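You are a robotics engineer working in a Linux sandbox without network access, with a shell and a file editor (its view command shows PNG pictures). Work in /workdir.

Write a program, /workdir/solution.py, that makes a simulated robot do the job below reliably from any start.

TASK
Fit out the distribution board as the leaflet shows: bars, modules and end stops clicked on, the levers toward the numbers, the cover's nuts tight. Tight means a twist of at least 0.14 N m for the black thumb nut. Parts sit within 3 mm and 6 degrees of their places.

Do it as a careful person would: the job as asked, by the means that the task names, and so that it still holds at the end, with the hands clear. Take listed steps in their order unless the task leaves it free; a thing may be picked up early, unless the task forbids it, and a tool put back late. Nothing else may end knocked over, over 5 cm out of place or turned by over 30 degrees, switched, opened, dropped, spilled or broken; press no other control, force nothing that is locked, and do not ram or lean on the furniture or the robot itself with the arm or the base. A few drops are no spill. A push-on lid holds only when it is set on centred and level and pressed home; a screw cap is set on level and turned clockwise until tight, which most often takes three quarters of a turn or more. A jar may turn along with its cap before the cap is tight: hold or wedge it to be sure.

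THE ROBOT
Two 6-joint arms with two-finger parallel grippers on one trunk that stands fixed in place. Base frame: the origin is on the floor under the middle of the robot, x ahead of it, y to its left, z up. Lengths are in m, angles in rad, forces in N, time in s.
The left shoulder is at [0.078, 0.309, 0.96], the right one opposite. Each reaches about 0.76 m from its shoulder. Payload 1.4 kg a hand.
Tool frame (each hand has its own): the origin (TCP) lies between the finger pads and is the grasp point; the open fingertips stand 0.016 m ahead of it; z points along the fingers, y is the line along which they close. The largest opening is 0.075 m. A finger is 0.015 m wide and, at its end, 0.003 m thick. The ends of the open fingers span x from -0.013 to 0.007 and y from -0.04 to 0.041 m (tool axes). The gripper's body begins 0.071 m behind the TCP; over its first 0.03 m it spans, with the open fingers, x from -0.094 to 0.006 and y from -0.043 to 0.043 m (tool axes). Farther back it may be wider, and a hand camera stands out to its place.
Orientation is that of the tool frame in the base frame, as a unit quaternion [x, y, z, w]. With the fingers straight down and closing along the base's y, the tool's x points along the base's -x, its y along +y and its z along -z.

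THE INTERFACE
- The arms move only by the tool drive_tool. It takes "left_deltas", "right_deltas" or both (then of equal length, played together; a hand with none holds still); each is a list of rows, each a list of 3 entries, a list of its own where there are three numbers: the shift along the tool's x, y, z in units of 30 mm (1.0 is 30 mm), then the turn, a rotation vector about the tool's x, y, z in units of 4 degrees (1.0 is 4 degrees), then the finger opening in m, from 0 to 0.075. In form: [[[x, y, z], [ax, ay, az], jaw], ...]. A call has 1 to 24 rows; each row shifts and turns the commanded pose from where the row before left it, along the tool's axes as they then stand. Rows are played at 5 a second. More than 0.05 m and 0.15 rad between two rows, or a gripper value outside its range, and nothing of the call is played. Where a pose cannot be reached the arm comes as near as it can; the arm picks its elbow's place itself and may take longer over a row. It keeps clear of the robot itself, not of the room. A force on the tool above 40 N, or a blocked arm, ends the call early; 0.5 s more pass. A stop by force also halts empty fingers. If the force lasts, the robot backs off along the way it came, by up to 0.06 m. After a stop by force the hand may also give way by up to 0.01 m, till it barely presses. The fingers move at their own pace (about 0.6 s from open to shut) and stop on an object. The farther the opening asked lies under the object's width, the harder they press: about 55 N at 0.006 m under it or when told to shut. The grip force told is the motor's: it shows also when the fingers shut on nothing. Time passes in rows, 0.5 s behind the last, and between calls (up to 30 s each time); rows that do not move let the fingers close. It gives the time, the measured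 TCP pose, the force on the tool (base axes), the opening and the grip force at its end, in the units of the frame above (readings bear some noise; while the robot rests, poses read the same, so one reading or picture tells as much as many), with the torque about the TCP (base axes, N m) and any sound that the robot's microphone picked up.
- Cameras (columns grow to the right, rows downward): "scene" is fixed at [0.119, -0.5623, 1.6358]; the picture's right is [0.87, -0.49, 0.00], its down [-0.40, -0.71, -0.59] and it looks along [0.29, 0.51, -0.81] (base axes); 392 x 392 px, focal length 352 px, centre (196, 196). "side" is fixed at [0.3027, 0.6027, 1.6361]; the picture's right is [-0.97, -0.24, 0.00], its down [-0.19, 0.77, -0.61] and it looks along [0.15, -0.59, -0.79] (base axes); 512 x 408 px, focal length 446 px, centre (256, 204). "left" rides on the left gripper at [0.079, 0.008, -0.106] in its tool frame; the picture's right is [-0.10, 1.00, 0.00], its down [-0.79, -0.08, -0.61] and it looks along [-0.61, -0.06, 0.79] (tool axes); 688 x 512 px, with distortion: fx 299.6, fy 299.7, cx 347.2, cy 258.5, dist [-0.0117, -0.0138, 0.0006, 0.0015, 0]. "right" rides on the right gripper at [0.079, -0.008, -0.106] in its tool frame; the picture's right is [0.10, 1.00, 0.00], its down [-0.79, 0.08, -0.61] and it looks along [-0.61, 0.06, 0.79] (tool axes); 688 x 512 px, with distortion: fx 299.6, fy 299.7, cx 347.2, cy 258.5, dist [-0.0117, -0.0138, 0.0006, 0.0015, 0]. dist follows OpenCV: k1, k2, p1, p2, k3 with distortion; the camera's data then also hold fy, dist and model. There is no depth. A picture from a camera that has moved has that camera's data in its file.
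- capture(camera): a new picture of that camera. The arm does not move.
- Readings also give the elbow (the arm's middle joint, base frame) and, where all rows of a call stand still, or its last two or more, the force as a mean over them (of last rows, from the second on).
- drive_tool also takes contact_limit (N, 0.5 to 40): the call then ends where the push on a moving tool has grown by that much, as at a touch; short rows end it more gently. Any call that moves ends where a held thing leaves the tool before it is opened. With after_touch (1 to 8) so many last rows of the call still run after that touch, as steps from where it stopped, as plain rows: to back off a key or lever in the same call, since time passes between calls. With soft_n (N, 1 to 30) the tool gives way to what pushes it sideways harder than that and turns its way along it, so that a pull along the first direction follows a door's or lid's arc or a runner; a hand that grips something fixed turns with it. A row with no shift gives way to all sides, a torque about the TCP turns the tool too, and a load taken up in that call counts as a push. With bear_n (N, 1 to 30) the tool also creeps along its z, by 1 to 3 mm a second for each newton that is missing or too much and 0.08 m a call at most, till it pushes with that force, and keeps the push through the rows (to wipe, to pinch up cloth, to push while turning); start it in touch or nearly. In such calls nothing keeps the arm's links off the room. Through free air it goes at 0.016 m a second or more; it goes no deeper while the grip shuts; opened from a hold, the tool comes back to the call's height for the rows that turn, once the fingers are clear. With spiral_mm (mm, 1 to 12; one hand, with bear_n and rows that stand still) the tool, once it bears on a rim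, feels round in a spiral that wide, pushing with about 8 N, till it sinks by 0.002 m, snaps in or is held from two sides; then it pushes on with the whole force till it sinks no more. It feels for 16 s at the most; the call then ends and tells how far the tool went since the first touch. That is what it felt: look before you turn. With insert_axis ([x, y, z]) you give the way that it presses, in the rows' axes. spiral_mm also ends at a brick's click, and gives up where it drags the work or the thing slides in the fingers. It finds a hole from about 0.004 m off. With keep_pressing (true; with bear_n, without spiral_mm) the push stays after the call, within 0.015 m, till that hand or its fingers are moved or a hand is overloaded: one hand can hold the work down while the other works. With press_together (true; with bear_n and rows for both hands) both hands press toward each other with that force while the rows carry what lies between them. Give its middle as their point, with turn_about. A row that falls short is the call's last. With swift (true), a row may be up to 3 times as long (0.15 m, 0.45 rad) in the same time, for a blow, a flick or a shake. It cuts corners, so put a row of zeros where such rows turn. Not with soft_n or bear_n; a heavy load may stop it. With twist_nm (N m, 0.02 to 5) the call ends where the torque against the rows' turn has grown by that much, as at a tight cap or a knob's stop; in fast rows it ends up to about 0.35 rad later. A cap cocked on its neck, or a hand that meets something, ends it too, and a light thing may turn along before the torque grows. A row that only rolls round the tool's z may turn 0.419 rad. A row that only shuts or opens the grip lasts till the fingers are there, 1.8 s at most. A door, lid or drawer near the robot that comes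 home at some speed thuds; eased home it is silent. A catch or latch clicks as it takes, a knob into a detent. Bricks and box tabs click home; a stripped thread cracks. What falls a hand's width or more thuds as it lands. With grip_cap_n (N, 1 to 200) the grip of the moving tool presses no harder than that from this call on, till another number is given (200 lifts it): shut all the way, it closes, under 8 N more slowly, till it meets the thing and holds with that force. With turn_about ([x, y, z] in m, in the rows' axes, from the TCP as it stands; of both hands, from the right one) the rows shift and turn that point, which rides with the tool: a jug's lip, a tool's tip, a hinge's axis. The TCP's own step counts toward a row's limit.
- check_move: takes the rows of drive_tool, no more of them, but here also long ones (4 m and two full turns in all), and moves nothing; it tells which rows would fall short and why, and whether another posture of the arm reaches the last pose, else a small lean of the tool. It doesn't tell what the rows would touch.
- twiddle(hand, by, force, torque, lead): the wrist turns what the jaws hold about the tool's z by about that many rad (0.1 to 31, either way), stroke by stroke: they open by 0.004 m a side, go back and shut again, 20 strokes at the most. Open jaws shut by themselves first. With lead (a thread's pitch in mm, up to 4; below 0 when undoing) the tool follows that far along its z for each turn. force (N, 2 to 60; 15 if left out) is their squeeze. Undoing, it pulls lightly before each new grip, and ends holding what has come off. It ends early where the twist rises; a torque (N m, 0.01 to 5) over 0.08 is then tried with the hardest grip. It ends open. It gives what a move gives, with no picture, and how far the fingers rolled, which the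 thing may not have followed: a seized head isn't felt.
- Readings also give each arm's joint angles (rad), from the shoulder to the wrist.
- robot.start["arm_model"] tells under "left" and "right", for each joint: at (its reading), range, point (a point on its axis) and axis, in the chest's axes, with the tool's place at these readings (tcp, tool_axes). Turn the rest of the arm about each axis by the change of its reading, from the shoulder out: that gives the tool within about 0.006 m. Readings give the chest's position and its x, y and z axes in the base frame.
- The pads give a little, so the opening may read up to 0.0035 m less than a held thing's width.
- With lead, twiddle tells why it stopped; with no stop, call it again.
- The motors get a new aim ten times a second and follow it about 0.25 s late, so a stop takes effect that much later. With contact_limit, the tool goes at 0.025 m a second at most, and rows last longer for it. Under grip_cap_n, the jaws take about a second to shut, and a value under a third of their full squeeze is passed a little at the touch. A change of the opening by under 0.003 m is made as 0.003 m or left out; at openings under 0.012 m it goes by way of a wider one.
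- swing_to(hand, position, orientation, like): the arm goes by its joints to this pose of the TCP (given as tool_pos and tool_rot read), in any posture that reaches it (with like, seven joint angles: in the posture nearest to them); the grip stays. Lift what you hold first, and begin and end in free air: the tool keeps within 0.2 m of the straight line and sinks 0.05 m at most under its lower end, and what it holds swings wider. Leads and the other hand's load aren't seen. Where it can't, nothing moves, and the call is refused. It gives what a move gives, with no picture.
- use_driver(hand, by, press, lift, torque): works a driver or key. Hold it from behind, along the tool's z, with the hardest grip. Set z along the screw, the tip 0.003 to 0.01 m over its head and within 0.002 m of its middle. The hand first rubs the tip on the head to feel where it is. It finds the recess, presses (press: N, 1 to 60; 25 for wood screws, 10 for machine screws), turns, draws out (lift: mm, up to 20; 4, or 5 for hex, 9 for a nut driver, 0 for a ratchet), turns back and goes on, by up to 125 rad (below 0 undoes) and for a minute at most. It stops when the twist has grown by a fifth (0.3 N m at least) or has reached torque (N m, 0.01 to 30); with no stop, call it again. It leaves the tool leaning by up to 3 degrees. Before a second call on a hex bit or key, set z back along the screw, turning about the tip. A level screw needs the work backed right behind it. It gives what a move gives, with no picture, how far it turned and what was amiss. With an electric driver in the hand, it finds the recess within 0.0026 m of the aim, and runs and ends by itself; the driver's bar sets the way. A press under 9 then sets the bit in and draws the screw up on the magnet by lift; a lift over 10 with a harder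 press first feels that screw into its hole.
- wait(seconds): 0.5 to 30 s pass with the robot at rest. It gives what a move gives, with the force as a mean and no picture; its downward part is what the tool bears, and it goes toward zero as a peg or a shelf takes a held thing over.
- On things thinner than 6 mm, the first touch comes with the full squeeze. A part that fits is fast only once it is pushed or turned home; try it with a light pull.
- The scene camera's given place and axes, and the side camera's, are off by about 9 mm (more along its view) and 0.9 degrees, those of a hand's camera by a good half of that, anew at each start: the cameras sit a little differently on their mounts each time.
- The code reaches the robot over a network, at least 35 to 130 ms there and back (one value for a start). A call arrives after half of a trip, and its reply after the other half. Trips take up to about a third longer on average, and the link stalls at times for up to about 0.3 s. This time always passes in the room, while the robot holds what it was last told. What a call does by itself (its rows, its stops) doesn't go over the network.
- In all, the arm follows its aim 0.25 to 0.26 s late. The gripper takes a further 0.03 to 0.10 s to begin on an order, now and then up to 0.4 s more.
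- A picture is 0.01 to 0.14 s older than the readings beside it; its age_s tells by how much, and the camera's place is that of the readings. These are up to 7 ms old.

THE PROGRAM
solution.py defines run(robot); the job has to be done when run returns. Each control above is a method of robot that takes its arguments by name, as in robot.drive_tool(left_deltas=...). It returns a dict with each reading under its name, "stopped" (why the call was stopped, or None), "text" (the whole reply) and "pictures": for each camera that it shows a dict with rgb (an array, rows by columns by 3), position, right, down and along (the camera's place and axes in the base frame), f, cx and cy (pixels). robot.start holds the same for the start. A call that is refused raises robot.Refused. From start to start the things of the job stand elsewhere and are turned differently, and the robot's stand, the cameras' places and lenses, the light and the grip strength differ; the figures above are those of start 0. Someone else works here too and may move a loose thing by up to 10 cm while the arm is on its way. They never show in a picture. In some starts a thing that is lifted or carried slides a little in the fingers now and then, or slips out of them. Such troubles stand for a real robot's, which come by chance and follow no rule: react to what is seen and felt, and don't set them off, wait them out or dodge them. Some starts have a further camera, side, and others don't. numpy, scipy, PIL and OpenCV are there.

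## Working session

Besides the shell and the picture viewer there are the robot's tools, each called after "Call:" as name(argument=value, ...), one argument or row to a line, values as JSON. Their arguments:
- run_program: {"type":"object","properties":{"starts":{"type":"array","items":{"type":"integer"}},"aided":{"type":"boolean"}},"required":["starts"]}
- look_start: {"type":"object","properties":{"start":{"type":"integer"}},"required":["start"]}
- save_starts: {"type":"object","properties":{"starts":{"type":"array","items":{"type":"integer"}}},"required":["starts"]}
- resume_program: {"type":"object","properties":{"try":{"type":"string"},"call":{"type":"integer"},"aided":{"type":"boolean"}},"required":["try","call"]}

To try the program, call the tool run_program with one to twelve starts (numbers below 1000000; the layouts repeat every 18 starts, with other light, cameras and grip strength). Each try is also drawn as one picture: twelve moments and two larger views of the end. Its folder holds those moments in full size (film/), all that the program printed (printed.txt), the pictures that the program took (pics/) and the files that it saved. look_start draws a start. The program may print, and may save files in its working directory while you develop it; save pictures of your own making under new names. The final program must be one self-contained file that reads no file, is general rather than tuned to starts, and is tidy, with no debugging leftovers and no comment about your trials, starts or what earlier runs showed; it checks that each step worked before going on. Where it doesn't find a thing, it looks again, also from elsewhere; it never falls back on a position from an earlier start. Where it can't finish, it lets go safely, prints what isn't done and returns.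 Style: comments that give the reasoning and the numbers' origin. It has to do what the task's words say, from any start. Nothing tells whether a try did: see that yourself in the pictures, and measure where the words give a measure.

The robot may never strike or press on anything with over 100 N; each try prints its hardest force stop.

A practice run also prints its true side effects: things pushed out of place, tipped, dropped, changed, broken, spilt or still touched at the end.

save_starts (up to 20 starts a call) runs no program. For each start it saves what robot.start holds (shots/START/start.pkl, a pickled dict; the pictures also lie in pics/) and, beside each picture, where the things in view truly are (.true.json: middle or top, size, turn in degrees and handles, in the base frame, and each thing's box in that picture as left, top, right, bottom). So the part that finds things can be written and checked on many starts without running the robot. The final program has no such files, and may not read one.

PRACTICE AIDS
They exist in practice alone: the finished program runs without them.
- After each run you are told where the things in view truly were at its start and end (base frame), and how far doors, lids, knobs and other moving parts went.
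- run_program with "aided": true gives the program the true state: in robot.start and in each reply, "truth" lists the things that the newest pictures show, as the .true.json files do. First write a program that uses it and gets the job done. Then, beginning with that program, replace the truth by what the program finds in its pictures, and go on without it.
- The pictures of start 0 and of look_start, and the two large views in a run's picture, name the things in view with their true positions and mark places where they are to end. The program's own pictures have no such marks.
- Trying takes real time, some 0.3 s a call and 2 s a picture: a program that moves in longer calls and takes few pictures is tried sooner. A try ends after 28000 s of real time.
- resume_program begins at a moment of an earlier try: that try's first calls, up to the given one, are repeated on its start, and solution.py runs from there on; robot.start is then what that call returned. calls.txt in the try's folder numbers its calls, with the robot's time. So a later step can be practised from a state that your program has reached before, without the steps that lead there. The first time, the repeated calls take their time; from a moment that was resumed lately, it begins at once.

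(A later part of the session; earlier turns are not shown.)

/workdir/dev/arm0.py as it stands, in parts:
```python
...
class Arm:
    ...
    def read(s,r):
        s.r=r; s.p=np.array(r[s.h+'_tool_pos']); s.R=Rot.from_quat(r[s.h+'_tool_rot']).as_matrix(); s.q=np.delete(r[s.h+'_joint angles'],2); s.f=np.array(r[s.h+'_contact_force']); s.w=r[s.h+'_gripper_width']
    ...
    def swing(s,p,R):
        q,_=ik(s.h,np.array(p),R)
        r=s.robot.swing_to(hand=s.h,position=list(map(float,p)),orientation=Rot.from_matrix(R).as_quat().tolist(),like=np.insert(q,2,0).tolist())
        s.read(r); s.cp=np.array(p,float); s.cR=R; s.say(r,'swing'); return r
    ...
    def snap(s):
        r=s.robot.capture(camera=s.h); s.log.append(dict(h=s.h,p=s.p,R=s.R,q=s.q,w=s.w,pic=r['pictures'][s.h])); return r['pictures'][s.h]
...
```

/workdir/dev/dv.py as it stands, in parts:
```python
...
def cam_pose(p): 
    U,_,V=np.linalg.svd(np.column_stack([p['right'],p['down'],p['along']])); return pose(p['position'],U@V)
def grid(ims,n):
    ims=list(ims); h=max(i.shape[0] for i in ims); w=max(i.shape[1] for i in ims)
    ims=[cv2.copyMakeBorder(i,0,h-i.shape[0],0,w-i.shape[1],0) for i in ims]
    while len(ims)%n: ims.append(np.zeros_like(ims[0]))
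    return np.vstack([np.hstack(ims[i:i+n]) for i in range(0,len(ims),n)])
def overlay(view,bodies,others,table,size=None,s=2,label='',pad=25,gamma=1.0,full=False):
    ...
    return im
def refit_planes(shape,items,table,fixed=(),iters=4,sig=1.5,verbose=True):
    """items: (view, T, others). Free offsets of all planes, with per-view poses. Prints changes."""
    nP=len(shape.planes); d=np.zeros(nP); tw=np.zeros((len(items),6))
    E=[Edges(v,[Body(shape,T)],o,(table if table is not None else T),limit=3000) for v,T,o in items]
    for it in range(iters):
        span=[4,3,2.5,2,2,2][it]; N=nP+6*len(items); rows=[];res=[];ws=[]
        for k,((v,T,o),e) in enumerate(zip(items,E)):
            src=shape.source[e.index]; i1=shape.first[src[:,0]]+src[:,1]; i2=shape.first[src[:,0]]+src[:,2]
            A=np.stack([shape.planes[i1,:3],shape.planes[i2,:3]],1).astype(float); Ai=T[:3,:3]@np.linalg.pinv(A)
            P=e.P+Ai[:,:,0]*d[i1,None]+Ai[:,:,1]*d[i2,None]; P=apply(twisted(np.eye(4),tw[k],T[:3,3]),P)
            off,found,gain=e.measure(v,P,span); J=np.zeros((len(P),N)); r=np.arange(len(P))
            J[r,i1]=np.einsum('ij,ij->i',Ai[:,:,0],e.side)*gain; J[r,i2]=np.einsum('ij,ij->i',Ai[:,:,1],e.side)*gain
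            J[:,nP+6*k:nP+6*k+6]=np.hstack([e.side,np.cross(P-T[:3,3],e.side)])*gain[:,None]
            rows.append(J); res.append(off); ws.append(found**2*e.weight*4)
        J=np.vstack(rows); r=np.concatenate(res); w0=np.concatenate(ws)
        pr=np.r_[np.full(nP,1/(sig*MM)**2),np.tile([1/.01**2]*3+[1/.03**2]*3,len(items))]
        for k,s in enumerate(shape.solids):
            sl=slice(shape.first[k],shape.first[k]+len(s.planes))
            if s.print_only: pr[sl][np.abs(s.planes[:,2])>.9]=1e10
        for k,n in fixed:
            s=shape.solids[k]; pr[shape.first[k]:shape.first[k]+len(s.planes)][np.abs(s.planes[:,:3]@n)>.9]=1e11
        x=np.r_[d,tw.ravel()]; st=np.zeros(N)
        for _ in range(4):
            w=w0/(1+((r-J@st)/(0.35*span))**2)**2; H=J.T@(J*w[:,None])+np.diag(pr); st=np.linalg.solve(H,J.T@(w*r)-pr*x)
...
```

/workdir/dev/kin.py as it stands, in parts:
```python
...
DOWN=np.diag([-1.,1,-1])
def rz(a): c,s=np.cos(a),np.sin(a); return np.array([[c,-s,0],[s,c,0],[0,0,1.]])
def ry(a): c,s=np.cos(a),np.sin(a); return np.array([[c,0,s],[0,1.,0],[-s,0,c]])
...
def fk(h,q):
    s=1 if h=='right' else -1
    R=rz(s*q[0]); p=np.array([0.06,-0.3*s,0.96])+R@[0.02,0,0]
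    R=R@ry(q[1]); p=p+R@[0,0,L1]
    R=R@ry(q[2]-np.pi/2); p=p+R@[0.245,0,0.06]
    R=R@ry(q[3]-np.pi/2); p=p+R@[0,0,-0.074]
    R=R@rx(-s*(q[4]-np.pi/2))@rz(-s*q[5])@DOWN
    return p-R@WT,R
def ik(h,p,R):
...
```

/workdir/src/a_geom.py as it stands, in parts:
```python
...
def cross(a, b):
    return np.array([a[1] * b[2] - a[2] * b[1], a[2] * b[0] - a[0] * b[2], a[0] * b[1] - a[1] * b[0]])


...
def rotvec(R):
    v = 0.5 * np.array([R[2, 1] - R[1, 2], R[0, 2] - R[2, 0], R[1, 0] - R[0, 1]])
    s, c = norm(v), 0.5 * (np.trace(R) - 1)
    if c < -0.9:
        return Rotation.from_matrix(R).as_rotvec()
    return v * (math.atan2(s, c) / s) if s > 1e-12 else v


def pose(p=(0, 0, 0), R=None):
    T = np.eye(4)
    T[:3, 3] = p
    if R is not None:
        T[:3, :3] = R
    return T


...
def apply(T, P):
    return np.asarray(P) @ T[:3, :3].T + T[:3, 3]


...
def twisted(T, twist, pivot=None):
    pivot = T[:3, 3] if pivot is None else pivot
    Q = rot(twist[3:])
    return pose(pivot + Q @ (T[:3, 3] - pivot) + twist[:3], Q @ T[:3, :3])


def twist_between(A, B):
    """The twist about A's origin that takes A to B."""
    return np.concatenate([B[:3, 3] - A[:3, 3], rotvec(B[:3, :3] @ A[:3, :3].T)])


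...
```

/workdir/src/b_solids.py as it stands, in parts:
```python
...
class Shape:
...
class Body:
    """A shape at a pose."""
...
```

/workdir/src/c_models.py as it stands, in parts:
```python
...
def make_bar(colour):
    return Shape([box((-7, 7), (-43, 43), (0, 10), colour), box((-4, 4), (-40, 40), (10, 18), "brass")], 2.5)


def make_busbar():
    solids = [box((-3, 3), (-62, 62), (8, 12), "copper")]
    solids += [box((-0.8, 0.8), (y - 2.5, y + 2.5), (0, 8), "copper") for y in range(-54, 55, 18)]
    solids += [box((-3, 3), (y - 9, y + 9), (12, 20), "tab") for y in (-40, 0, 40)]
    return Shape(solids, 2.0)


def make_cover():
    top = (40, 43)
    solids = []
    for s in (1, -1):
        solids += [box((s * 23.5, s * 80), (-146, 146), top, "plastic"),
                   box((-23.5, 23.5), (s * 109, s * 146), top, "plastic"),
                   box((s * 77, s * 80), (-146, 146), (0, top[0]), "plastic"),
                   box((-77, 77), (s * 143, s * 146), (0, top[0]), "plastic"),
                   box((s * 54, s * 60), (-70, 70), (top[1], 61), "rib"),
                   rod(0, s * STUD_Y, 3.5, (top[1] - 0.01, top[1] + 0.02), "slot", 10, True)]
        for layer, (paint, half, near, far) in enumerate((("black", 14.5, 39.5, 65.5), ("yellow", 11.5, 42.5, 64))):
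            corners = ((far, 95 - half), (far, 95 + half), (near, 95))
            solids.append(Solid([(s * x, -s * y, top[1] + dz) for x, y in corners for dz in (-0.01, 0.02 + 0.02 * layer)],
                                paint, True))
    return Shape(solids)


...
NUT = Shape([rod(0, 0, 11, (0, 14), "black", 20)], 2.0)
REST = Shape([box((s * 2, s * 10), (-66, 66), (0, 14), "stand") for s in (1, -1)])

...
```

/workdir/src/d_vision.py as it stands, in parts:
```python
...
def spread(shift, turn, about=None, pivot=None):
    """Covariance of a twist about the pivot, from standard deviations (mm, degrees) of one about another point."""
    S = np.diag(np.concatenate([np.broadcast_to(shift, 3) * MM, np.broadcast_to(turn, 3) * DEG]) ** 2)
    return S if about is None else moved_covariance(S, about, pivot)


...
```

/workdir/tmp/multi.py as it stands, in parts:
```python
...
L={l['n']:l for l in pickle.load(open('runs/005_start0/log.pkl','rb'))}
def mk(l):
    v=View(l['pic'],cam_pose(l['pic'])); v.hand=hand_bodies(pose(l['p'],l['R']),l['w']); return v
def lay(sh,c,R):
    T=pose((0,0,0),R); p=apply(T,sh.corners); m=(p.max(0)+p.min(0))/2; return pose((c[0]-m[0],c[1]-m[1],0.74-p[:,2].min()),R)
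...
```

View /workdir/tmp/a.png

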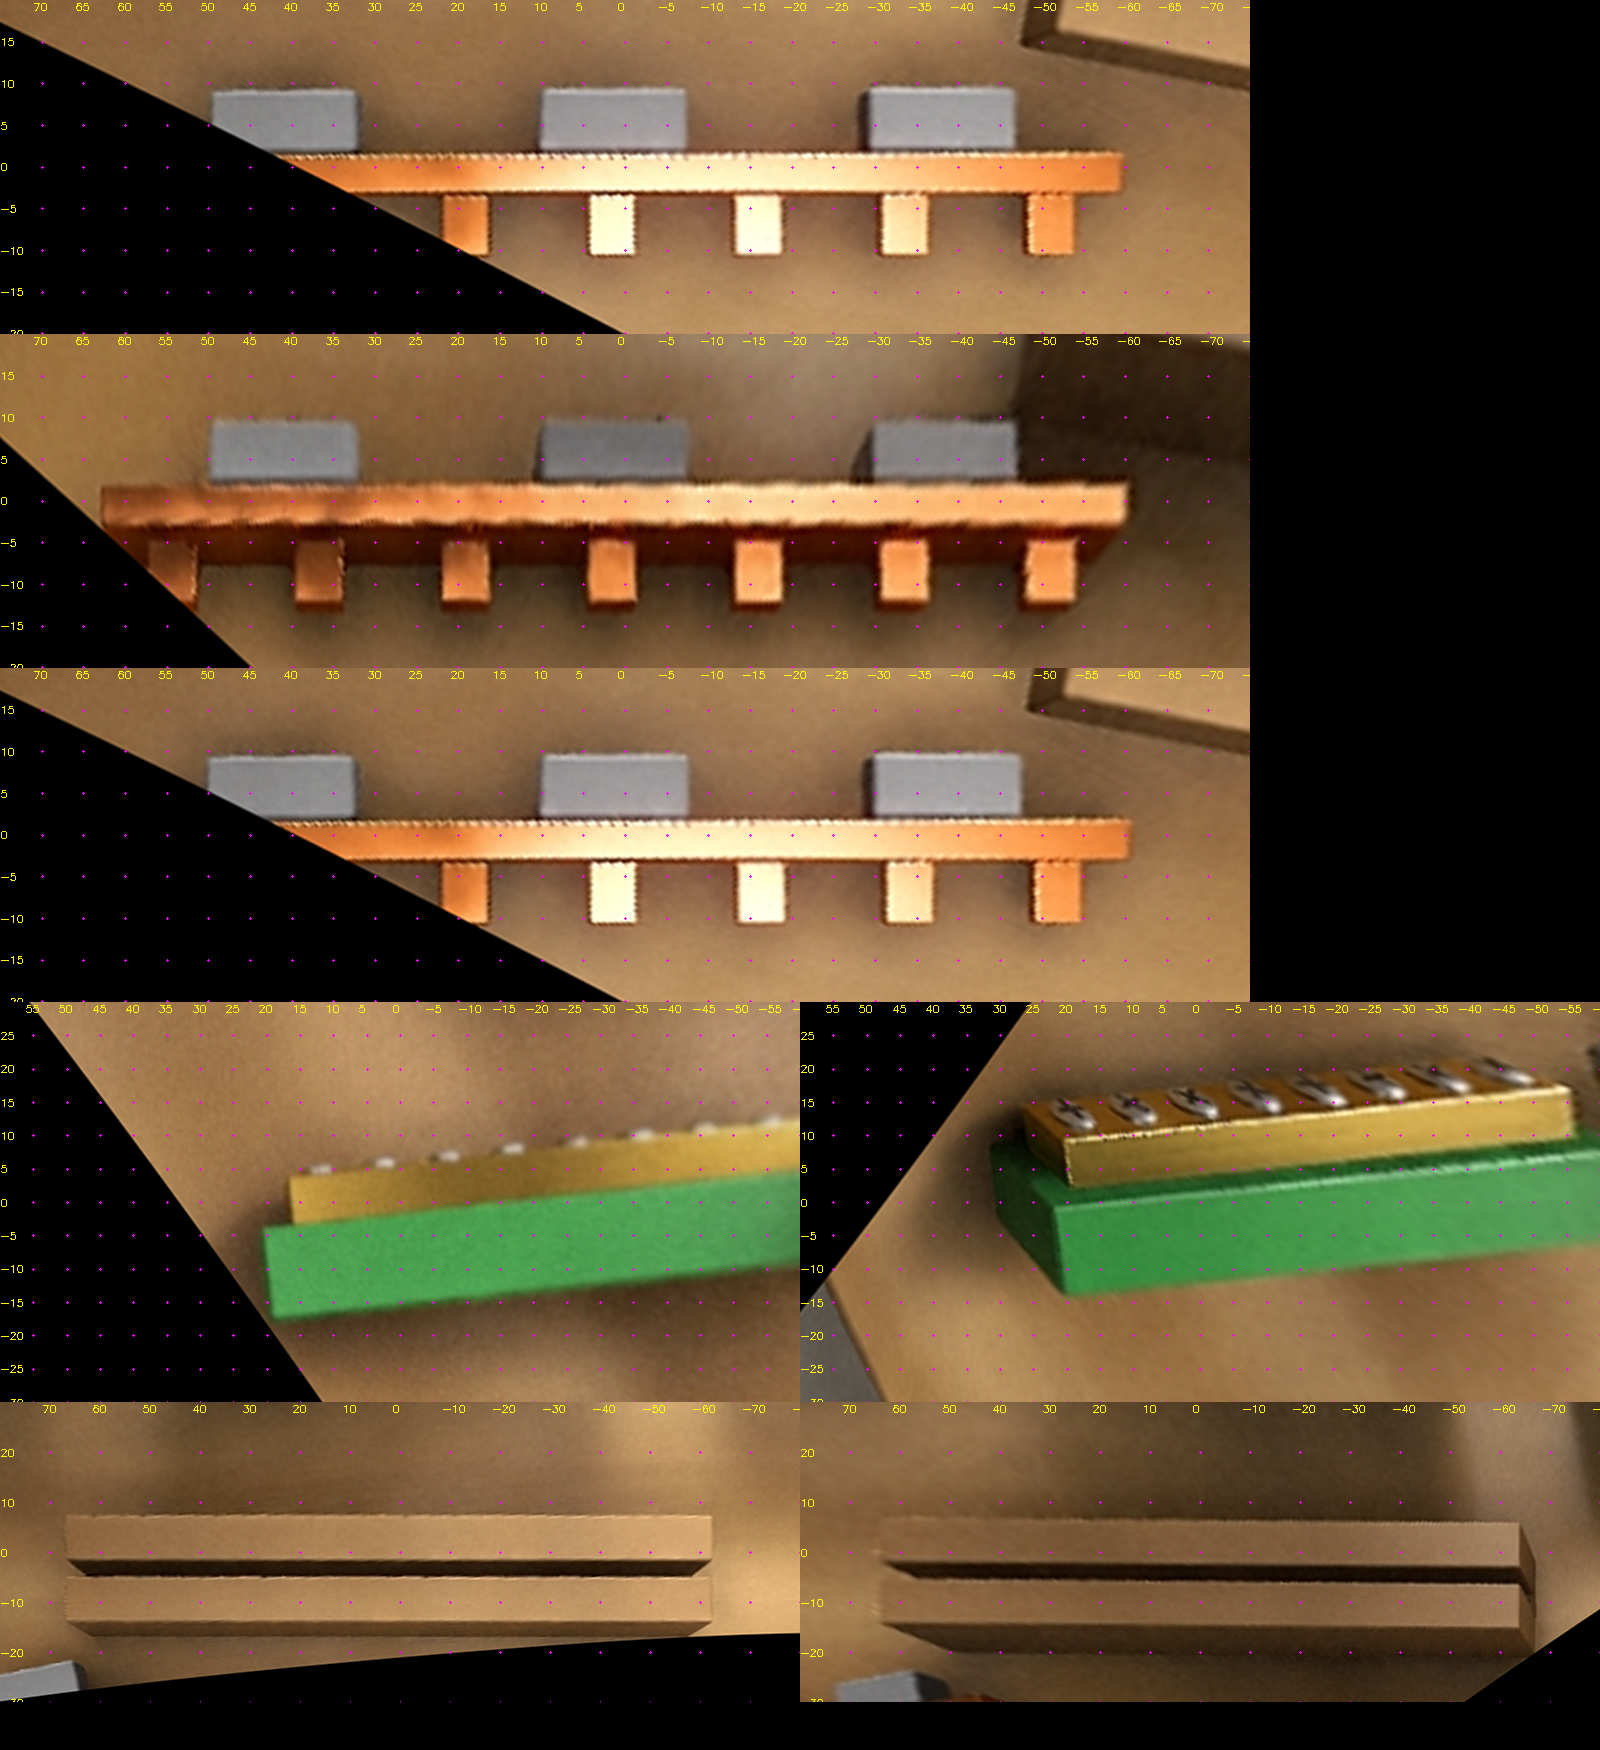

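```bash
cd /workdir; sed -i 's/def refit_planes(shape,items,table,fixed=(),iters=4,sig=1.5,verbose=True):/def refit_planes(shape,items,table,fixed=(),iters=4,sig=1.5,verbose=True,ps=0.01):/; s|np.tile(\[1/.01\*\*2\]\*3+\[1/.03\*\*2\]\*3|np.tile([1/ps**2]*3+[1/.03**2]*3|' dev/dv.py
cat > tmp/t.py <<'E'
exec(open('tmp/scene0.py').read().rsplit("if __name__",1)[0])
cT=pickle.load(open('tmp/camT.pkl','rb'))
def vw(n):
    v=mk(L[n]); d=cT[n]@inv(v.T); v.T=cT[n]
    for b in v.hand: b.T=d@b.T
    return v
tab=pose((0,0,.74)); ims=[]
def go(sh,T,names,fixed=(),sig=2,others=known):
    global ims
    items=[]
    for n in names:
        v=vw(n); Tn=T
        for sg in (3,1):
            f=fit(v,[Body(sh,Tn)],others,tab,apply(Tn,sh.middle),spread((sg,sg,0.3),(0.5,0.5,sg))); Tn=f.move@Tn
        print(n,round(f.score,2),Tn[:3,3]*1e3); items.append((v,Tn,others)); ims.append(overlay(v,[Body(sh,Tn)],others,tab,(600,400),label=n))
    refit_planes(sh,items,tab,fixed=fixed,iters=6,sig=sig,ps=0.0007)
def bar(c): return Shape([box((-7,7),(-43,43),(0,14),c),box((-4,4),(-39,39),(14,21),'brass')],2.5)
T=pose((.335,-.21,.74),rz(65*DEG))@pose((-.003,-.023,0),rz(6*DEG)); c=T[:2,3]
go(bar('green'),lay(bar('green'),c,rz(71*DEG)@ry(90*DEG)),['gbar','gbar2','bus2'])
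S=[box((-3,3),(-62,62),(7.5,12.5),'copper')]+[box((-1,1),(y-3,y+3),(0,7.5),'copper') for y in range(-54,55,18)]+[box((-3,3),(y-9,y+9),(12.5,20),'tab') for y in (-40,0,40)]
bus=Shape(S,2); go(bus,lay(bus,(.3125,.074),rz(11*DEG)@ry(90*DEG)),['bus','bus2','rest2'],fixed=[(0,Y)],sig=1)
rest=Shape([box((s*2,s*11),(-65,65),(0,13),'stand') for s in (1,-1)]); go(rest,pose((.3465,-.039,.74)),['rest','rest2','bus2','gbar'])
cv2.imwrite('tmp/a.png',grid(ims,3))
E
python tmp/t.py
```

```text
gbar 0.63 [ 351.831 -231.788  747.04 ]
gbar2 0.61 [ 351.648 -228.442  747.086]
bus2 0.69 [ 349.589 -223.53   746.529]
 0 green    x   -6.9     5.2  y  -44.5?   43.7  z   -0.1    13.5 
 1 brass    x   -4.4     2.8  y  -39.5?   38.9  z   13.3    21.1 
bus 0.55 [301.977  72.191 742.642]
bus2 0.8 [303.232  72.12  742.454]
rest2 0.84 [301.869  72.803 742.927]
 0 copper   x   -3.1     2.5  y  -62.0    62.0  z    7.4    12.3 
 1 copper   x   -0.8     1.2  y  -57.2   -51.2  z   -0.0     7.4 
 2 copper   x   -0.8     1.2  y  -39.2   -33.2  z    0.1     7.4 
 3 copper   x   -0.9     1.1  y  -21.0   -15.2  z   -0.1     7.4 
 4 copper   x   -0.8     1.0  y   -3.5     2.8  z   -0.0     7.5 
 5 copper   x   -0.9     1.1  y   14.8    20.9  z    0.1     7.4 
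 6 copper   x   -0.8     1.1  y   32.9    39.0  z    0.1     7.5 
 7 copper   x   -0.9     1.0  y   51.0    57.0  z    0.1     7.4 
 8 tab      x   -2.9     2.5  y  -48.9   -31.3  z   12.5    20.4 
 9 tab      x   -2.9     2.7  y   -8.8     8.6  z   12.7    20.4 
10 tab      x   -3.0     2.5  y   31.1    48.8  z   12.5    20.3 
rest 0.66 [347.584 -37.494 740.138]
rest2 0.75 [347.234 -38.203 739.404]
bus2 0.72 [347.268 -37.334 739.498]
gbar 0.71 [347.289 -38.782 739.931]
 0 stand    x    1.5    10.7  y  -65.4    65.0  z    0.9    12.6 
 1 stand    x  -10.9    -1.8  y  -65.5    65.0  z    0.8    12.5 
```

View /workdir/tmp/a.png

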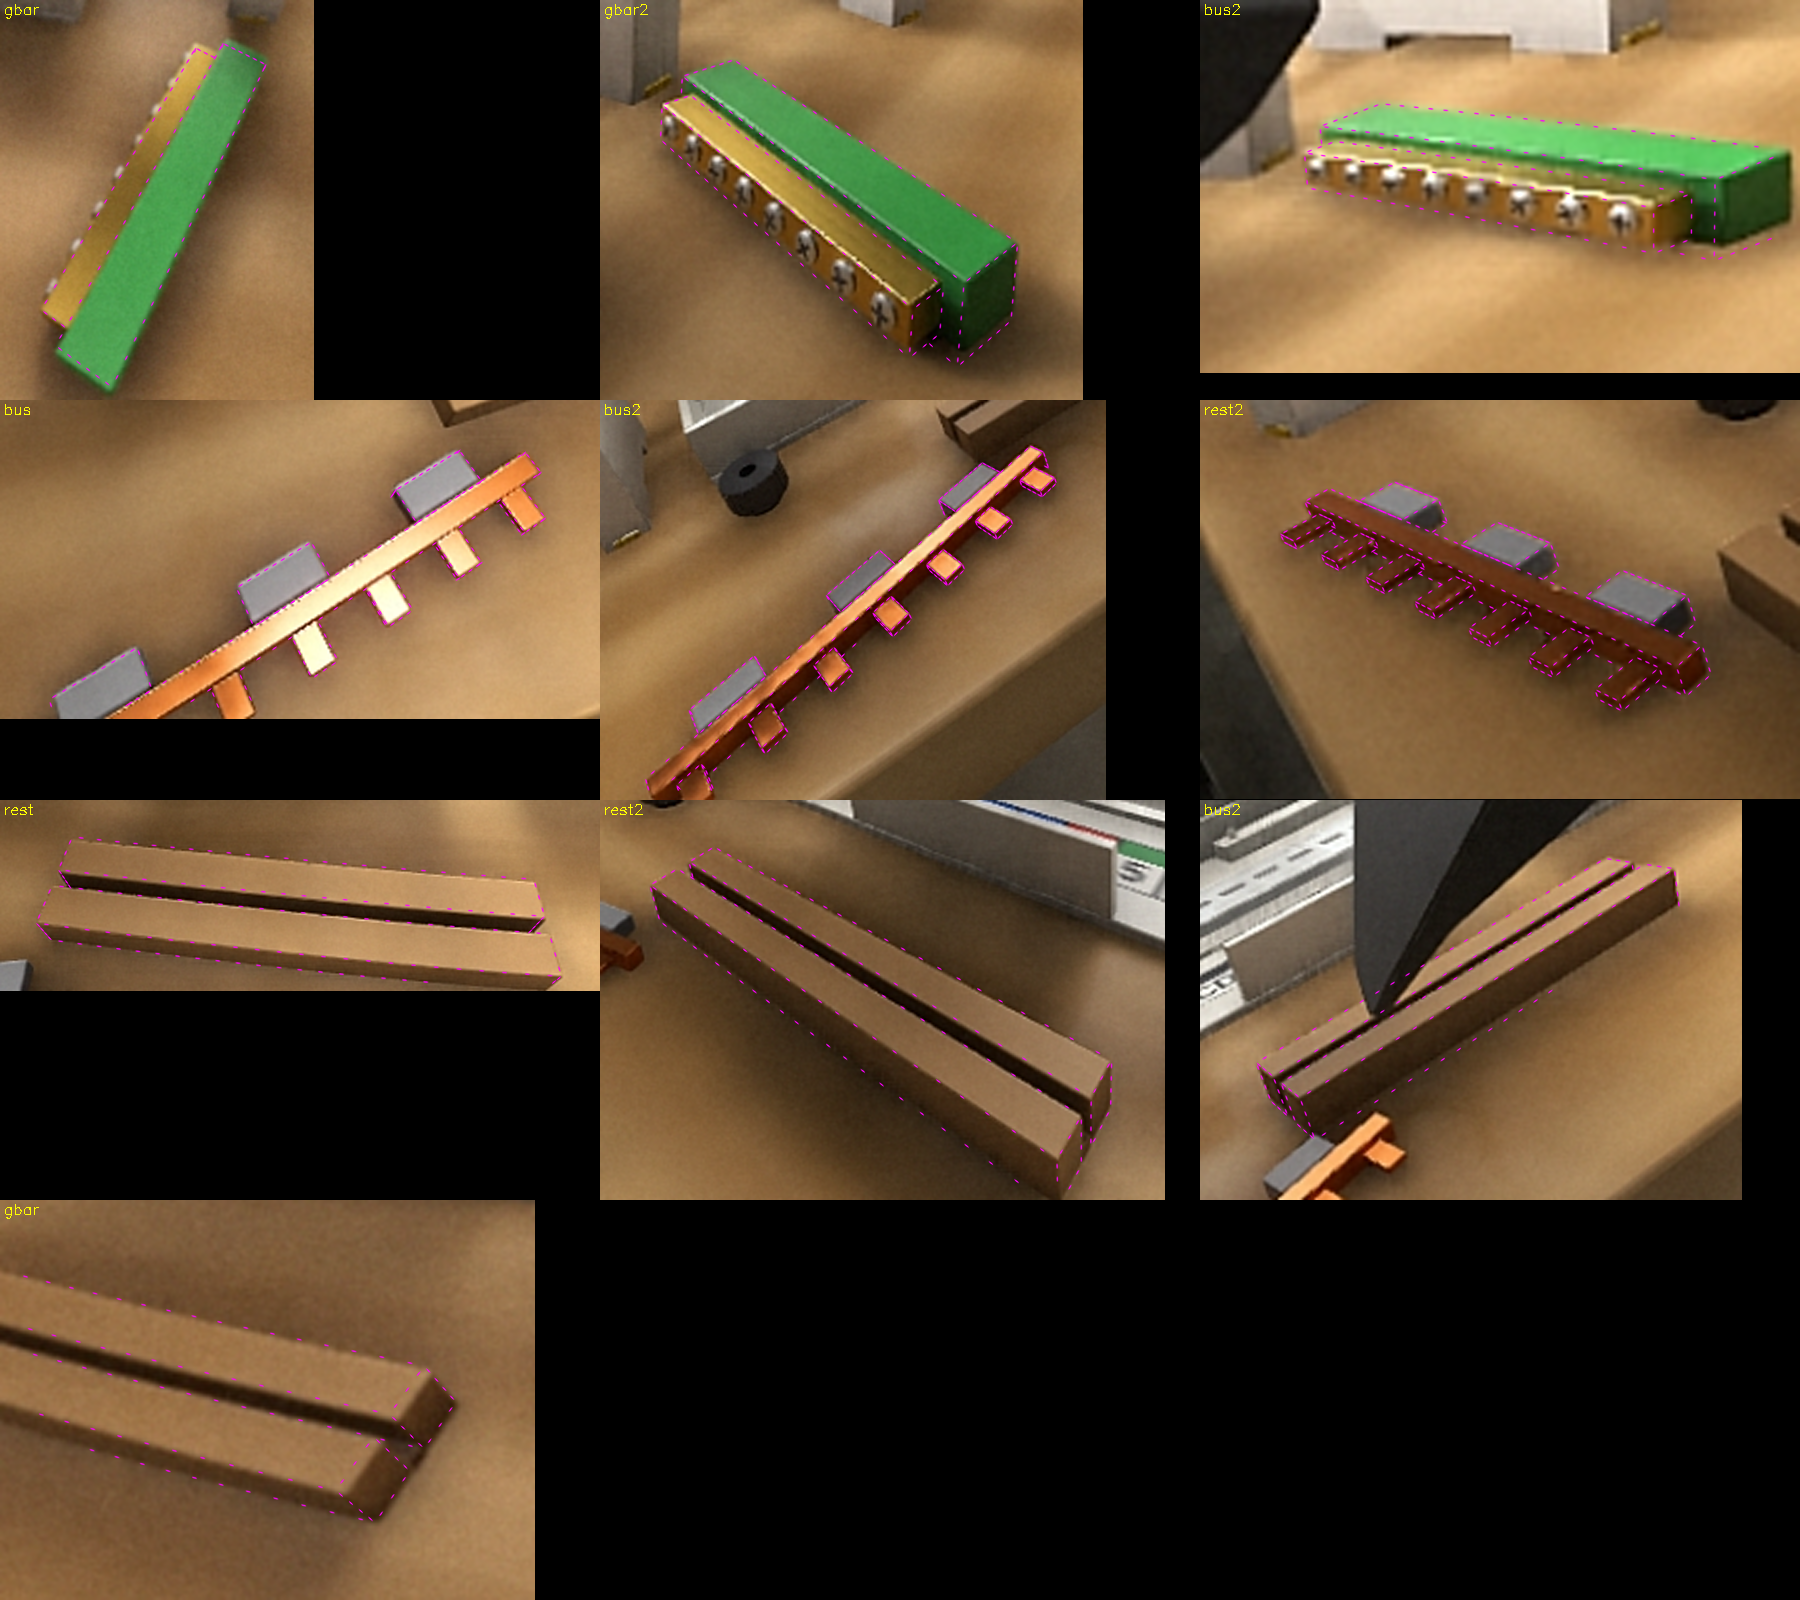

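```bash
cd /workdir; python - <<'E'
import re
s=open('src/c_models.py').read()
s=s.replace('''Shape([box((-7, 7), (-43, 43), (0, 10), colour), box((-4, 4), (-40, 40), (10, 18), "brass")], 2.5)''','''Shape([box((-6, 6), (-44.5, 44.5), (0, 13.7), colour), box((-3.6, 3.6), (-40, 40), (13.7, 21), "brass")], 2.5)''')
s=s.replace('''box((-3, 3), (-62, 62), (8, 12), "copper")''','''box((-3, 3), (-62, 62), (7.4, 12.4), "copper")''')
s=s.replace('''box((-0.8, 0.8), (y - 2.5, y + 2.5), (0, 8), "copper")''','''box((-1, 1), (y - 3, y + 3), (0, 7.4), "copper")''')
s=s.replace('''(y - 9, y + 9), (12, 20), "tab")''','''(y - 8.8, y + 8.8), (12.4, 20.4), "tab")''')
s=s.replace('''box((s * 2, s * 10), (-66, 66), (0, 14), "stand")''','''box((s * 1.7, s * 11), (-65, 65), (0, 12), "stand")''')
s=s.replace('''box((s * 54, s * 60), (-70, 70), (top[1], 61), "rib")''','''box((s * 53.2, s * 59.4), (-70, 70), (top[1], 61), "rib")''').replace('(s * 109, s * 146), top','(s * 108.5, s * 146), top').replace('STUD_Y, 3.5, (top','STUD_Y, 3.3, (top')
open('src/c_models.py','w').write(s)
E
cat > tmp/t.py <<'E'
exec(open('dev/dv.py').read())
L={l['n']:l for l in pickle.load(open('runs/005_start0/log.pkl','rb'))}
cT=pickle.load(open('tmp/camT.pkl','rb'))
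sys.path.insert(0,'dev'); import kin
names=[n for n in L if L[n]['h']=='left' and n not in('entry2','entry3','stop')]
def jac(h,q):
    p0,R0=kin.fk(h,q); J=[]
    for i in range(6):
        p,R=kin.fk(h,q+1e-6*np.eye(6)[i]); J.append(np.r_[p-p0,rotvec(R@R0.T)]/1e-6)
    return np.array(J).T
from scipy.optimize import least_squares
M0=inv(pose(L[names[0]]['p'],L[names[0]]['R']))@cam_pose(L[names[0]]['pic'])
M0=pose((0.0795,0.0079,-0.106),rot(np.array([-0.4962,-0.5464,1.6009])))
def qof(n):
    T=cam_pose(L[n]['pic'])@inv(M0); return kin.ik('left',T[:3,3],T[:3,:3])[0]
Q={n:qof(n) for n in names}
def grav(q):
    # gravity moments: hand, forearm, upper arm
    J=jac('left',q); p,R=kin.fk('left',q); c=R@[-0.04,0,-0.11]; w=np.r_[0,0,-1,np.cross(c,[0,0,-1])]; return J.T@w
def res(x,mode):
    out=[]
    for n in names:
        q=Q[n]; dq=x[:6].copy()
        if mode>=1: dq+=x[18:24]*grav(q)
        if mode>=2: dq+=x[24:30]*np.tanh(grav(q)/0.01)
        T=pose(*kin.fk('left',q+dq))@twisted(np.eye(4),x[6:12])@M0; T=twisted(T,x[12:18],np.array([.06,.3,.96]))
        tool=T@inv(M0); m=cT[n]@inv(M0); out.append(twist_between(tool,m)/np.r_[[1e-3]*3,[0.3*DEG]*3])
    return np.r_[np.concatenate(out),x[:6]/0.03,x[6:9]/0.003,x[9:12]/0.01,x[12:15]/0.002,x[15:18]/0.003,x[18:24]/0.2,x[24:30]/0.02]
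for mode in (0,1,2):
    r=least_squares(res,np.zeros(30),args=(mode,),loss='soft_l1'); e=r.fun[:6*len(names)].reshape(-1,6)*[1,1,1,.3,.3,.3]
    print(mode,'rms',np.sqrt((e**2).mean(0))); print(r.x.reshape(-1,6)*1e3)
x=r.x
for n in names:
    T=twisted(cT[n],-x[12:18],np.array([.06,.3,.96]))@inv(M0)@inv(twisted(np.eye(4),x[6:12])); qt=kin.ik('left',T[:3,3],T[:3,:3])[0]
    print('%-7s'%n,np.round((qt-Q[n])*1e3,0),np.round(grav(Q[n])[1:],3),np.round(Q[n],2))
E
python tmp/t.py
```

```text
0 rms [1.2582 1.4384 0.9018 0.2376 0.2796 0.2883]
[[ 18.5212  14.9204   1.4938 -25.3426  40.3031 -35.3647]
 [ -7.367    2.3015  -1.7553  -6.4478  -2.6502   1.7529]
 [ -5.8793  -0.3687  -0.7669   4.0518 -16.8914  -0.1434]
 [  0.       0.       0.       0.       0.       0.    ]
 [  0.       0.       0.       0.       0.       0.    ]]
1 rms [1.0404 1.2408 0.9249 0.2253 0.2507 0.2712]
[[ 18.2084   1.9235  -9.8775 -23.7815  40.1237 -35.5393]
 [ -7.276    2.353   -0.3618  -6.7157  -2.6295   1.7439]
 [ -5.6164  -0.7123  -1.0825   3.1985 -17.6741  -0.1412]
 [  0.      15.4144  61.4437 -12.7795 106.7293  17.0093]
 [  0.       0.       0.       0.       0.       0.    ]]
2 rms [1.0117 1.2418 0.9272 0.2244 0.2545 0.2606]
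[[ 18.3544   1.1605  -6.9515 -24.2143  39.9816 -35.5713]
 [ -7.2824   2.3537  -0.357   -6.7604  -2.5659   1.7448]
 [ -5.5587  -0.6277  -1.0842   3.3186 -17.8687  -0.1418]
 [ -0.      15.8275  62.9543 -32.1622  87.4602   9.6777]
 [  0.       0.5156  -3.0445   1.2614   0.6662  11.0277]]
base    [ 16. -17.  57. -54.  38. -43.] [ 0.469  0.267  0.016  0.013 -0.   ] [0.47 0.87 0.84 1.3  1.4  1.58]
baseL   [ 23.  -2.  30. -39.  39. -39.] [ 0.494  0.259  0.007 -0.003  0.   ] [0.43 1.09 0.67 1.3  1.69 1.02]
baseF   [ 19.   7.   9. -22.  43. -30.] [ 0.419  0.299  0.089 -0.009  0.   ] [ 0.95  0.47  1.93 -0.06  1.83  0.22]
baseSL  [ 18.  -6.  27. -36.  47. -32.] [0.432 0.288 0.042 0.019 0.001] [ 0.46  0.58  1.46  0.76  1.14 -1.29]
holdL   [ 19.  13.   4. -24.  38. -38.] [ 0.524  0.288  0.036 -0.006 -0.   ] [0.45 1.11 0.75 0.99 1.73 0.86]
postL   [ 18.   5.  27. -51.  40. -37.] [ 0.417  0.297  0.08  -0.013  0.   ] [0.58 0.47 1.87 0.09 1.89 0.32]
postR   [ 19. -10.  53. -59.  37. -50.] [ 0.543  0.323  0.074 -0.021 -0.001] [0.91 0.98 0.98 0.52 2.13 0.95]
bus     [ 16.  16.  -4. -22.  41. -38.] [ 0.409  0.224 -0.004  0.002  0.   ] [0.59 0.78 1.47 0.89 1.57 0.47]
bus2    [ 18.  17. -13.  -9.  38. -37.] [ 0.331  0.226  0.032 -0.025  0.001] [0.95 0.41 2.1  0.35 2.08 0.54]
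rest    [ 17.   8.   8. -22.  40. -35.] [ 0.457  0.26   0.02  -0.005 -0.   ] [0.75 0.84 1.28 0.85 1.72 0.97]
rest2   [ 18.  -4.  30. -46.  37. -44.] [ 0.46   0.23  -0.02  -0.025  0.   ] [0.96 1.06 0.88 1.37 2.1  1.8 ]
main    [ 20.  15.  -9. -14.  43. -33.] [ 0.392  0.221 -0.013 -0.004  0.   ] [ 0.06  0.71  1.49  1.02  1.62 -0.26]
main2   [ 26.  -1.   8. -24.  46. -24.] [0.241 0.238 0.043 0.022 0.   ] [-0.26  0.01  2.49  0.28  1.07 -1.06]
main3   [ 19.   9.  -4.  -9.  34. -26.] [ 0.251  0.241  0.037 -0.033 -0.   ] [0.28 0.04 2.4  0.37 2.3  1.19]
blue    [ 28.  12.  -2. -20.  49. -31.] [ 0.319  0.262  0.034 -0.003 -0.   ] [0.27 0.22 2.03 0.6  1.66 0.36]
blue2   [ 29.   1.   2. -22.  50. -25.] [0.217 0.255 0.045 0.033 0.001] [-0.05 -0.15  2.54  0.34  0.82 -1.2 ]
entry   [ 20.   3.  19. -28.  40. -31.] [0.514 0.281 0.03  0.002 0.   ] [-0.1   1.08  0.84  0.96  1.5  -0.29]
stop2   [ 18.   8.  14. -30.  48. -28.] [0.555 0.324 0.077 0.022 0.001] [ 0.03  1.07  0.96  0.41  0.98 -0.78]
bar     [ 20.  18.  -8. -14.  39. -36.] [0.52  0.28  0.028 0.002 0.   ] [ 0.14  1.14  0.7   1.06  1.5  -0.59]
bar2    [ 17.   4.  18. -34.  42. -29.] [0.466 0.25  0.007 0.036 0.001] [-0.14  0.96  1.13  1.    0.82 -1.76]
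gbar2   [ 20.   7.  22. -45.  42. -31.] [ 0.502  0.315  0.095  0.006 -0.001] [ 1.02  0.79  1.54 -0.04  1.41  0.13]
nut     [ 17.   6.  22. -48.  40. -38.] [ 0.404  0.256  0.034 -0.012  0.   ] [0.59 0.6  1.71 0.54 1.82 0.41]
cover   [ 14.  25. -32.   7.  28. -35.] [ 0.547  0.309  0.057 -0.032  0.001] [ 0.84  1.12  0.74  0.78  2.2  -1.87]
```

```bash
cd /workdir; cat > tmp/t2.py <<'E'
import pickle,numpy as np
np.set_printoptions(precision=2,suppress=True,linewidth=170)
D=pickle.load(open('runs/006_start1/fric.pkl','rb'))
prev=None
for d in D[:32]:
    if prev is not None: print('%-5s'%d['tag'],'dcmd',np.round((d['qc']-prev['qc'])*1e3).astype(int),'dq',np.round((d['q']-prev['q'])*1e3).astype(int),'err',np.round((d['qc']-d['q'])*1e3).astype(int),d['f'])
    prev=d
E
python tmp/t2.py
```

```text
big   dcmd [  2  90 -71  90 -38 -15] dq [  4  96 -51  77 -26  -3] err [ -2   5 -14  11  -3  -5] [-3.7  1.7 -1.4]
big   dcmd [  63 -108   81 -184   88   23] dq [  56  -93   68 -171   72   14] err [  5 -10  -1  -2  13   4] [ 4.5 -2.1  1.2]
big   dcmd [-100   76  -49   85 -124  -27] dq [ -91   47  -28   62 -100  -16] err [ -4  19 -22  21 -11  -7] [-4.   1.4  0.1]
big   dcmd [ -25 -105   89  -35   70  116] dq [-23 -77  67  -8  54 107] err [-6 -9  0 -6  5  2] [ 4.1 -1.   0.2]
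big   dcmd [152  92 -42  -1 -65  -2] dq [145  72 -35  -4 -50   0] err [  1  11  -7  -3 -10  -1] [-4.9  3.  -0.7]
big   dcmd [ -89 -122   16  100   90  -11] dq [ -82 -101    2   84   73   -6] err [ -7 -10   8  13   8  -5] [ 3.6 -1.6  0.3]
big   dcmd [ -95   83  -33 -143    6  -13] dq [ -94   66  -21 -110   12   -8] err [ -8   7  -4 -19   1 -10] [-5.   0.8  0.3]
big   dcmd [111 -54  76  89 -26 -20] dq [ 99 -24  50  68 -19 -21] err [  4 -23  22   2  -6  -9] [ 4.6 -2.5  0.1]
big   dcmd [-89 112 -31  56 -64  10] dq [-77  87  -7  51 -56   1] err [ -8   2  -2   6 -13   0] [-5.1  1.3 -1.2]
big   dcmd [   9 -148   34   15  137  -66] dq [   0 -128   11   15  112  -59] err [  0 -17  21   6  12  -7] [ 3.4 -0.9 -0.6]
big   dcmd [ 17 -15 -42 -28  -8 -38] dq [ 14 -14 -14  -8   0 -35] err [  3 -18  -7 -14   3 -10] [ 0.3  1.  -2.5]
big   dcmd [ -12  126   32   49 -137   40] dq [  -5   93   23   28 -126   25] err [-4 15  2  7 -8  5] [-2.6  0.2  2.6]
big   dcmd [ 136  -43  -43 -188  105   87] dq [ 129  -14  -32 -166   89   87] err [  3 -14  -9 -15   8   5] [-0.7  1.2 -1.9]
big   dcmd [ -14   93   14   44   19 -141] dq [  -5   61    4   15   21 -131] err [-5 17  1 14  6 -5] [ 1.  -0.5  1.4]
small dcmd [8 8 8 8 8 8] dq [ 3  9  7 14  7  5] err [ 0 16  2  8  7 -2] [-3.8  2.5  1.5]
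small dcmd [8 8 8 8 8 8] dq [ 4  9 14  6  3  0] err [ 4 15 -4 10 12  6] [ 4.7 -2.4  1.7]
small dcmd [8 8 8 8 8 8] dq [12 10  3  7 16 11] err [ 0 13  1 11  4  3] [-4.3  4.5  0.5]
small dcmd [8 8 8 8 8 8] dq [ 4  9  2 10  7  8] err [ 4 12  7  9  5  3] [ 4.  -2.7  0.7]
small dcmd [8 8 8 8 8 8] dq [7 3 9 7 5 2] err [ 5 17  6 10  8  9] [-0.3  0.6  1.6]
small dcmd [8 8 8 8 8 8] dq [10  9 17 14 11 12] err [ 3 16 -3  4  5  5] [-5.9  5.5  1.3]
small dcmd [8 8 8 8 8 8] dq [5 7 5 2 7 2] err [ 6 17  0 10  6 11] [ 2.5 -0.7  2.3]
small dcmd [8 8 8 8 8 8] dq [ 7  2  0  3 10 14] err [ 7 23  8 15  4  5] [-4.9  5.   3.5]
small dcmd [-8 -8 -8 -8 -8 -8] dq [-3  0  0  0 -1 -2] err [ 2 15  0  7 -3 -1] [-4.1  1.4  1.1]
small dcmd [-8 -8 -8 -8 -8 -8] dq [-4  0  0 -1 -2 -5] err [-2  7 -8  0 -9 -4] [-7.3  2.6  0.9]
small dcmd [-8 -8 -8 -8 -8 -8] dq [ -7   0  -7  -4 -11  -9] err [-3 -1 -9 -4 -6 -3] [-5.4  2.6 -0.1]
small dcmd [-8 -8 -8 -8 -8 -8] dq [-7 -2 -9 -2 -7 -3] err [ -4  -7  -8 -10  -7  -8] [ 1.8 -1.3 -0.9]
small dcmd [-8 -8 -8 -8 -8 -8] dq [ -8   0  -5 -10 -10 -12] err [ -4 -15 -11  -8  -5  -4] [ 1.  -2.4 -0.7]
small dcmd [-8 -8 -8 -8 -8 -8] dq [-7 -7 -5 -7 -5 -4] err [ -5 -16 -14  -9  -8  -8] [-1.8  0.7 -2.8]
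small dcmd [-8 -8 -8 -8 -8 -8] dq [ -7 -11  -9  -7  -6  -9] err [ -6 -13 -13 -10 -10  -7] [ 0.4 -1.2 -1.2]
small dcmd [-8 -8 -8 -8 -8 -8] dq [ -7  -3  -8 -11  -7  -8] err [ -7 -18 -13  -7 -11  -7] [ 1.1 -1.7 -2.8]
hold  dcmd [0 0 0 0 0 0] dq [-2 -2  0  0  0 -2] err [ -5 -16 -13  -7 -11  -5] [ 0.4 -0.9 -2.8]
```

```bash
cd /workdir; cat > solution.py <<'E'
import sys,time; sys.path.insert(0,'/workdir/dev')
from arm0 import *
def run(robot):
    sys.stdout=open('log.txt','w',buffering=1)
    a=Arm(robot,'left'); h='left'; data=[]
    def play(qs,tag,**kw):
        rows=[];p,R=a.cp,a.cR
        for q in qs:
            p2,R2=fk(h,q); rows.append([(R.T@(p2-p)/0.03).tolist(),(np.degrees(Rot.from_matrix(R.T@R2).as_rotvec())/4).tolist(),0.075]); p,R=p2,R2
        r=robot.drive_tool(left_deltas=rows,**kw); a.read(r); a.cp,a.cR=p,R
        data.append(dict(tag=tag,qc=qs[-1],q=a.q,p=a.p,R=a.R,f=a.f,tq=a.r[h+'_ft_torque'],t=r['time_s']))
    p0=np.array([0.48,0.05,0.86]); R0=rz(-30*D)@ry(-25*D)@DOWN@rz(30*D)
    a.swing(p0,R0); q0=ik(h,p0,R0)[0]
    d=np.array([1,1,-1,1,1,1.])
    # repeatability of an approach
    for n in (2,6,15):
        for k in range(4):
            play([q0-0.06*d],'back'); play([q0-0.06*d*(1-(i+1)/n) for i in range(n)],'app%d'%n)
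    # creeping
    q=q0.copy()
    for k in range(30):
        q=q+0.0015*d; play([q],'creep')
    for k in range(3): play([q]*5,'hold')
    # decaying shake
    for k in range(5):
        qq=q0+np.random.default_rng(k).uniform(-.03,.03,6); amp=np.array([6,22,16,14,12,9])*1e-3
        play([qq+amp*2*(1-i/20)*(1 if (i//2)%2 else -1) for i in range(20)]+[qq],'shake')
    # one joint at a time
    play([q0-0.06*d],'back'); play([q0-0.06*d*(1-(i+1)/6) for i in range(6)],'app6'); q=q0.copy()
    for j in range(6):
        for k in range(6):
            q=q+0.003*d*np.eye(6)[j]; play([q],'one%d'%j)
    pic=a.snap(); print({k:v for k,v in pic.items() if k!='rgb'})
    pickle.dump(data,open('fric.pkl','wb'))
E
cat > tmp/t2.py <<'E'
import pickle,numpy as np,sys
np.set_printoptions(precision=1,suppress=True,linewidth=170)
sys.path.insert(0,'dev'); import kin
np.set_printoptions(precision=1,suppress=True,linewidth=170)
D=pickle.load(open(sys.argv[1]+'/fric.pkl','rb'))
prev=None
for d in D:
    if prev is not None and d['tag']!='back': print('%-5s'%d['tag'],'dq',np.round((d['q']-prev['q'])*1e3).astype(int),'err',np.round((d['qc']-d['q'])*1e3).astype(int),'dp',(d['p']-kin.fk('left',d['qc'])[0])*1e3,'p',(d['p']-[.48,.05,.86])*1e3,d['f'])
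    prev=d
E
```

```text
(no output)
```

Call:
run_program(
  starts=[1],
)

```text
start 1: the program crashed; ended at 65 s after 59 calls; force stops 0; side effects: none; picture: runs/007_start1/film.png
truly, at the start (base frame, m): black cable entry middle [0.709, 0.123, 0.751], turned 103.0 degrees; black cable entry middle [0.395, -0.213, 0.751], turned -79.0 degrees; copper busbar middle [0.382, -0.064, 0.743], turned -85.0 degrees; board cover middle [0.671, -0.08, 0.771], turned -86.0 degrees; wide red main switch middle [0.766, 0.205, 0.758], turned 4.0 degrees; wide black leakage breaker middle [0.35, -0.415, 0.758], turned 59.0 degrees; yellow band breaker middle [0.552, 0.113, 0.778], turned -97.0 degrees; blue band breaker middle [0.443, 0.15, 0.778], turned -79.0 degrees; blue band breaker middle [0.542, -0.379, 0.778], turned -70.0 degrees; red band breaker middle [0.466, -0.286, 0.778], turned -64.0 degrees; green band breaker middle [0.543, 0.203, 0.778], turned -100.0 degrees; red band breaker middle [0.431, 0.101, 0.778], turned -98.0 degrees; green band breaker middle [0.362, -0.319, 0.778], turned -106.0 degrees; plain blank module middle [0.605, -0.282, 0.749], turned 4.0 degrees; grey end stop middle [0.498, 0.302, 0.745], turned 114.0 degrees; black thumb nut middle [0.394, 0.238, 0.747], turned 45.0 degrees
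truly, at the end (base frame, m): black cable entry middle [0.709, 0.123, 0.751], turned 103.0 degrees; black cable entry middle [0.395, -0.213, 0.751], turned -79.0 degrees; copper busbar middle [0.382, -0.064, 0.743], turned -85.0 degrees; board cover middle [0.671, -0.08, 0.771], turned -86.0 degrees; wide red main switch middle [0.766, 0.205, 0.758], turned 4.0 degrees; wide black leakage breaker middle [0.35, -0.415, 0.758], turned 59.0 degrees; yellow band breaker middle [0.552, 0.113, 0.778], turned -97.0 degrees; blue band breaker middle [0.443, 0.15, 0.778], turned -79.0 degrees; blue band breaker middle [0.542, -0.379, 0.778], turned -70.0 degrees; red band breaker middle [0.466, -0.286, 0.778], turned -64.0 degrees; green band breaker middle [0.543, 0.203, 0.778], turned -100.0 degrees; red band breaker middle [0.431, 0.101, 0.778], turned -98.0 degrees; green band breaker middle [0.362, -0.319, 0.778], turned -106.0 degrees; plain blank module middle [0.605, -0.282, 0.749], turned 4.0 degrees; grey end stop middle [0.498, 0.302, 0.745], turned 114.0 degrees; black thumb nut middle [0.394, 0.238, 0.747], turned 45.0 degrees
Traceback (most recent call last):
  File "solution.py", line 27, in run
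    play([qq+amp*2*(1-i/20)*(1 if (i//2)%2 else -1) for i in range(20)]+[qq],'shake')
    ~~~~^^^^^^^^^^^^^^^^^^^^^^^^^^^^^^^^^^^^^^^^^^^^^^^^^^^^^^^^^^^^^^^^^^^^^^^^^^^^^
  File "solution.py", line 10, in play
    r=robot.drive_tool(left_deltas=rows,**kw); a.read(r); a.cp,a.cR=p,R
Refused: row 1 steps farther than a row can; nothing moved
```

```bash
cd /workdir; sed -i "s|        play(\[qq+amp\*2|        play([(qq+q0)/2,qq],'back'); play([qq+amp*1.6|" solution.py; grep -n shake solution.py
```

```text
24:    # decaying shake
27:        play([(qq+q0)/2,qq],'back'); play([qq+amp*1.6*(1-i/20)*(1 if (i//2)%2 else -1) for i in range(20)]+[qq],'shake')
```

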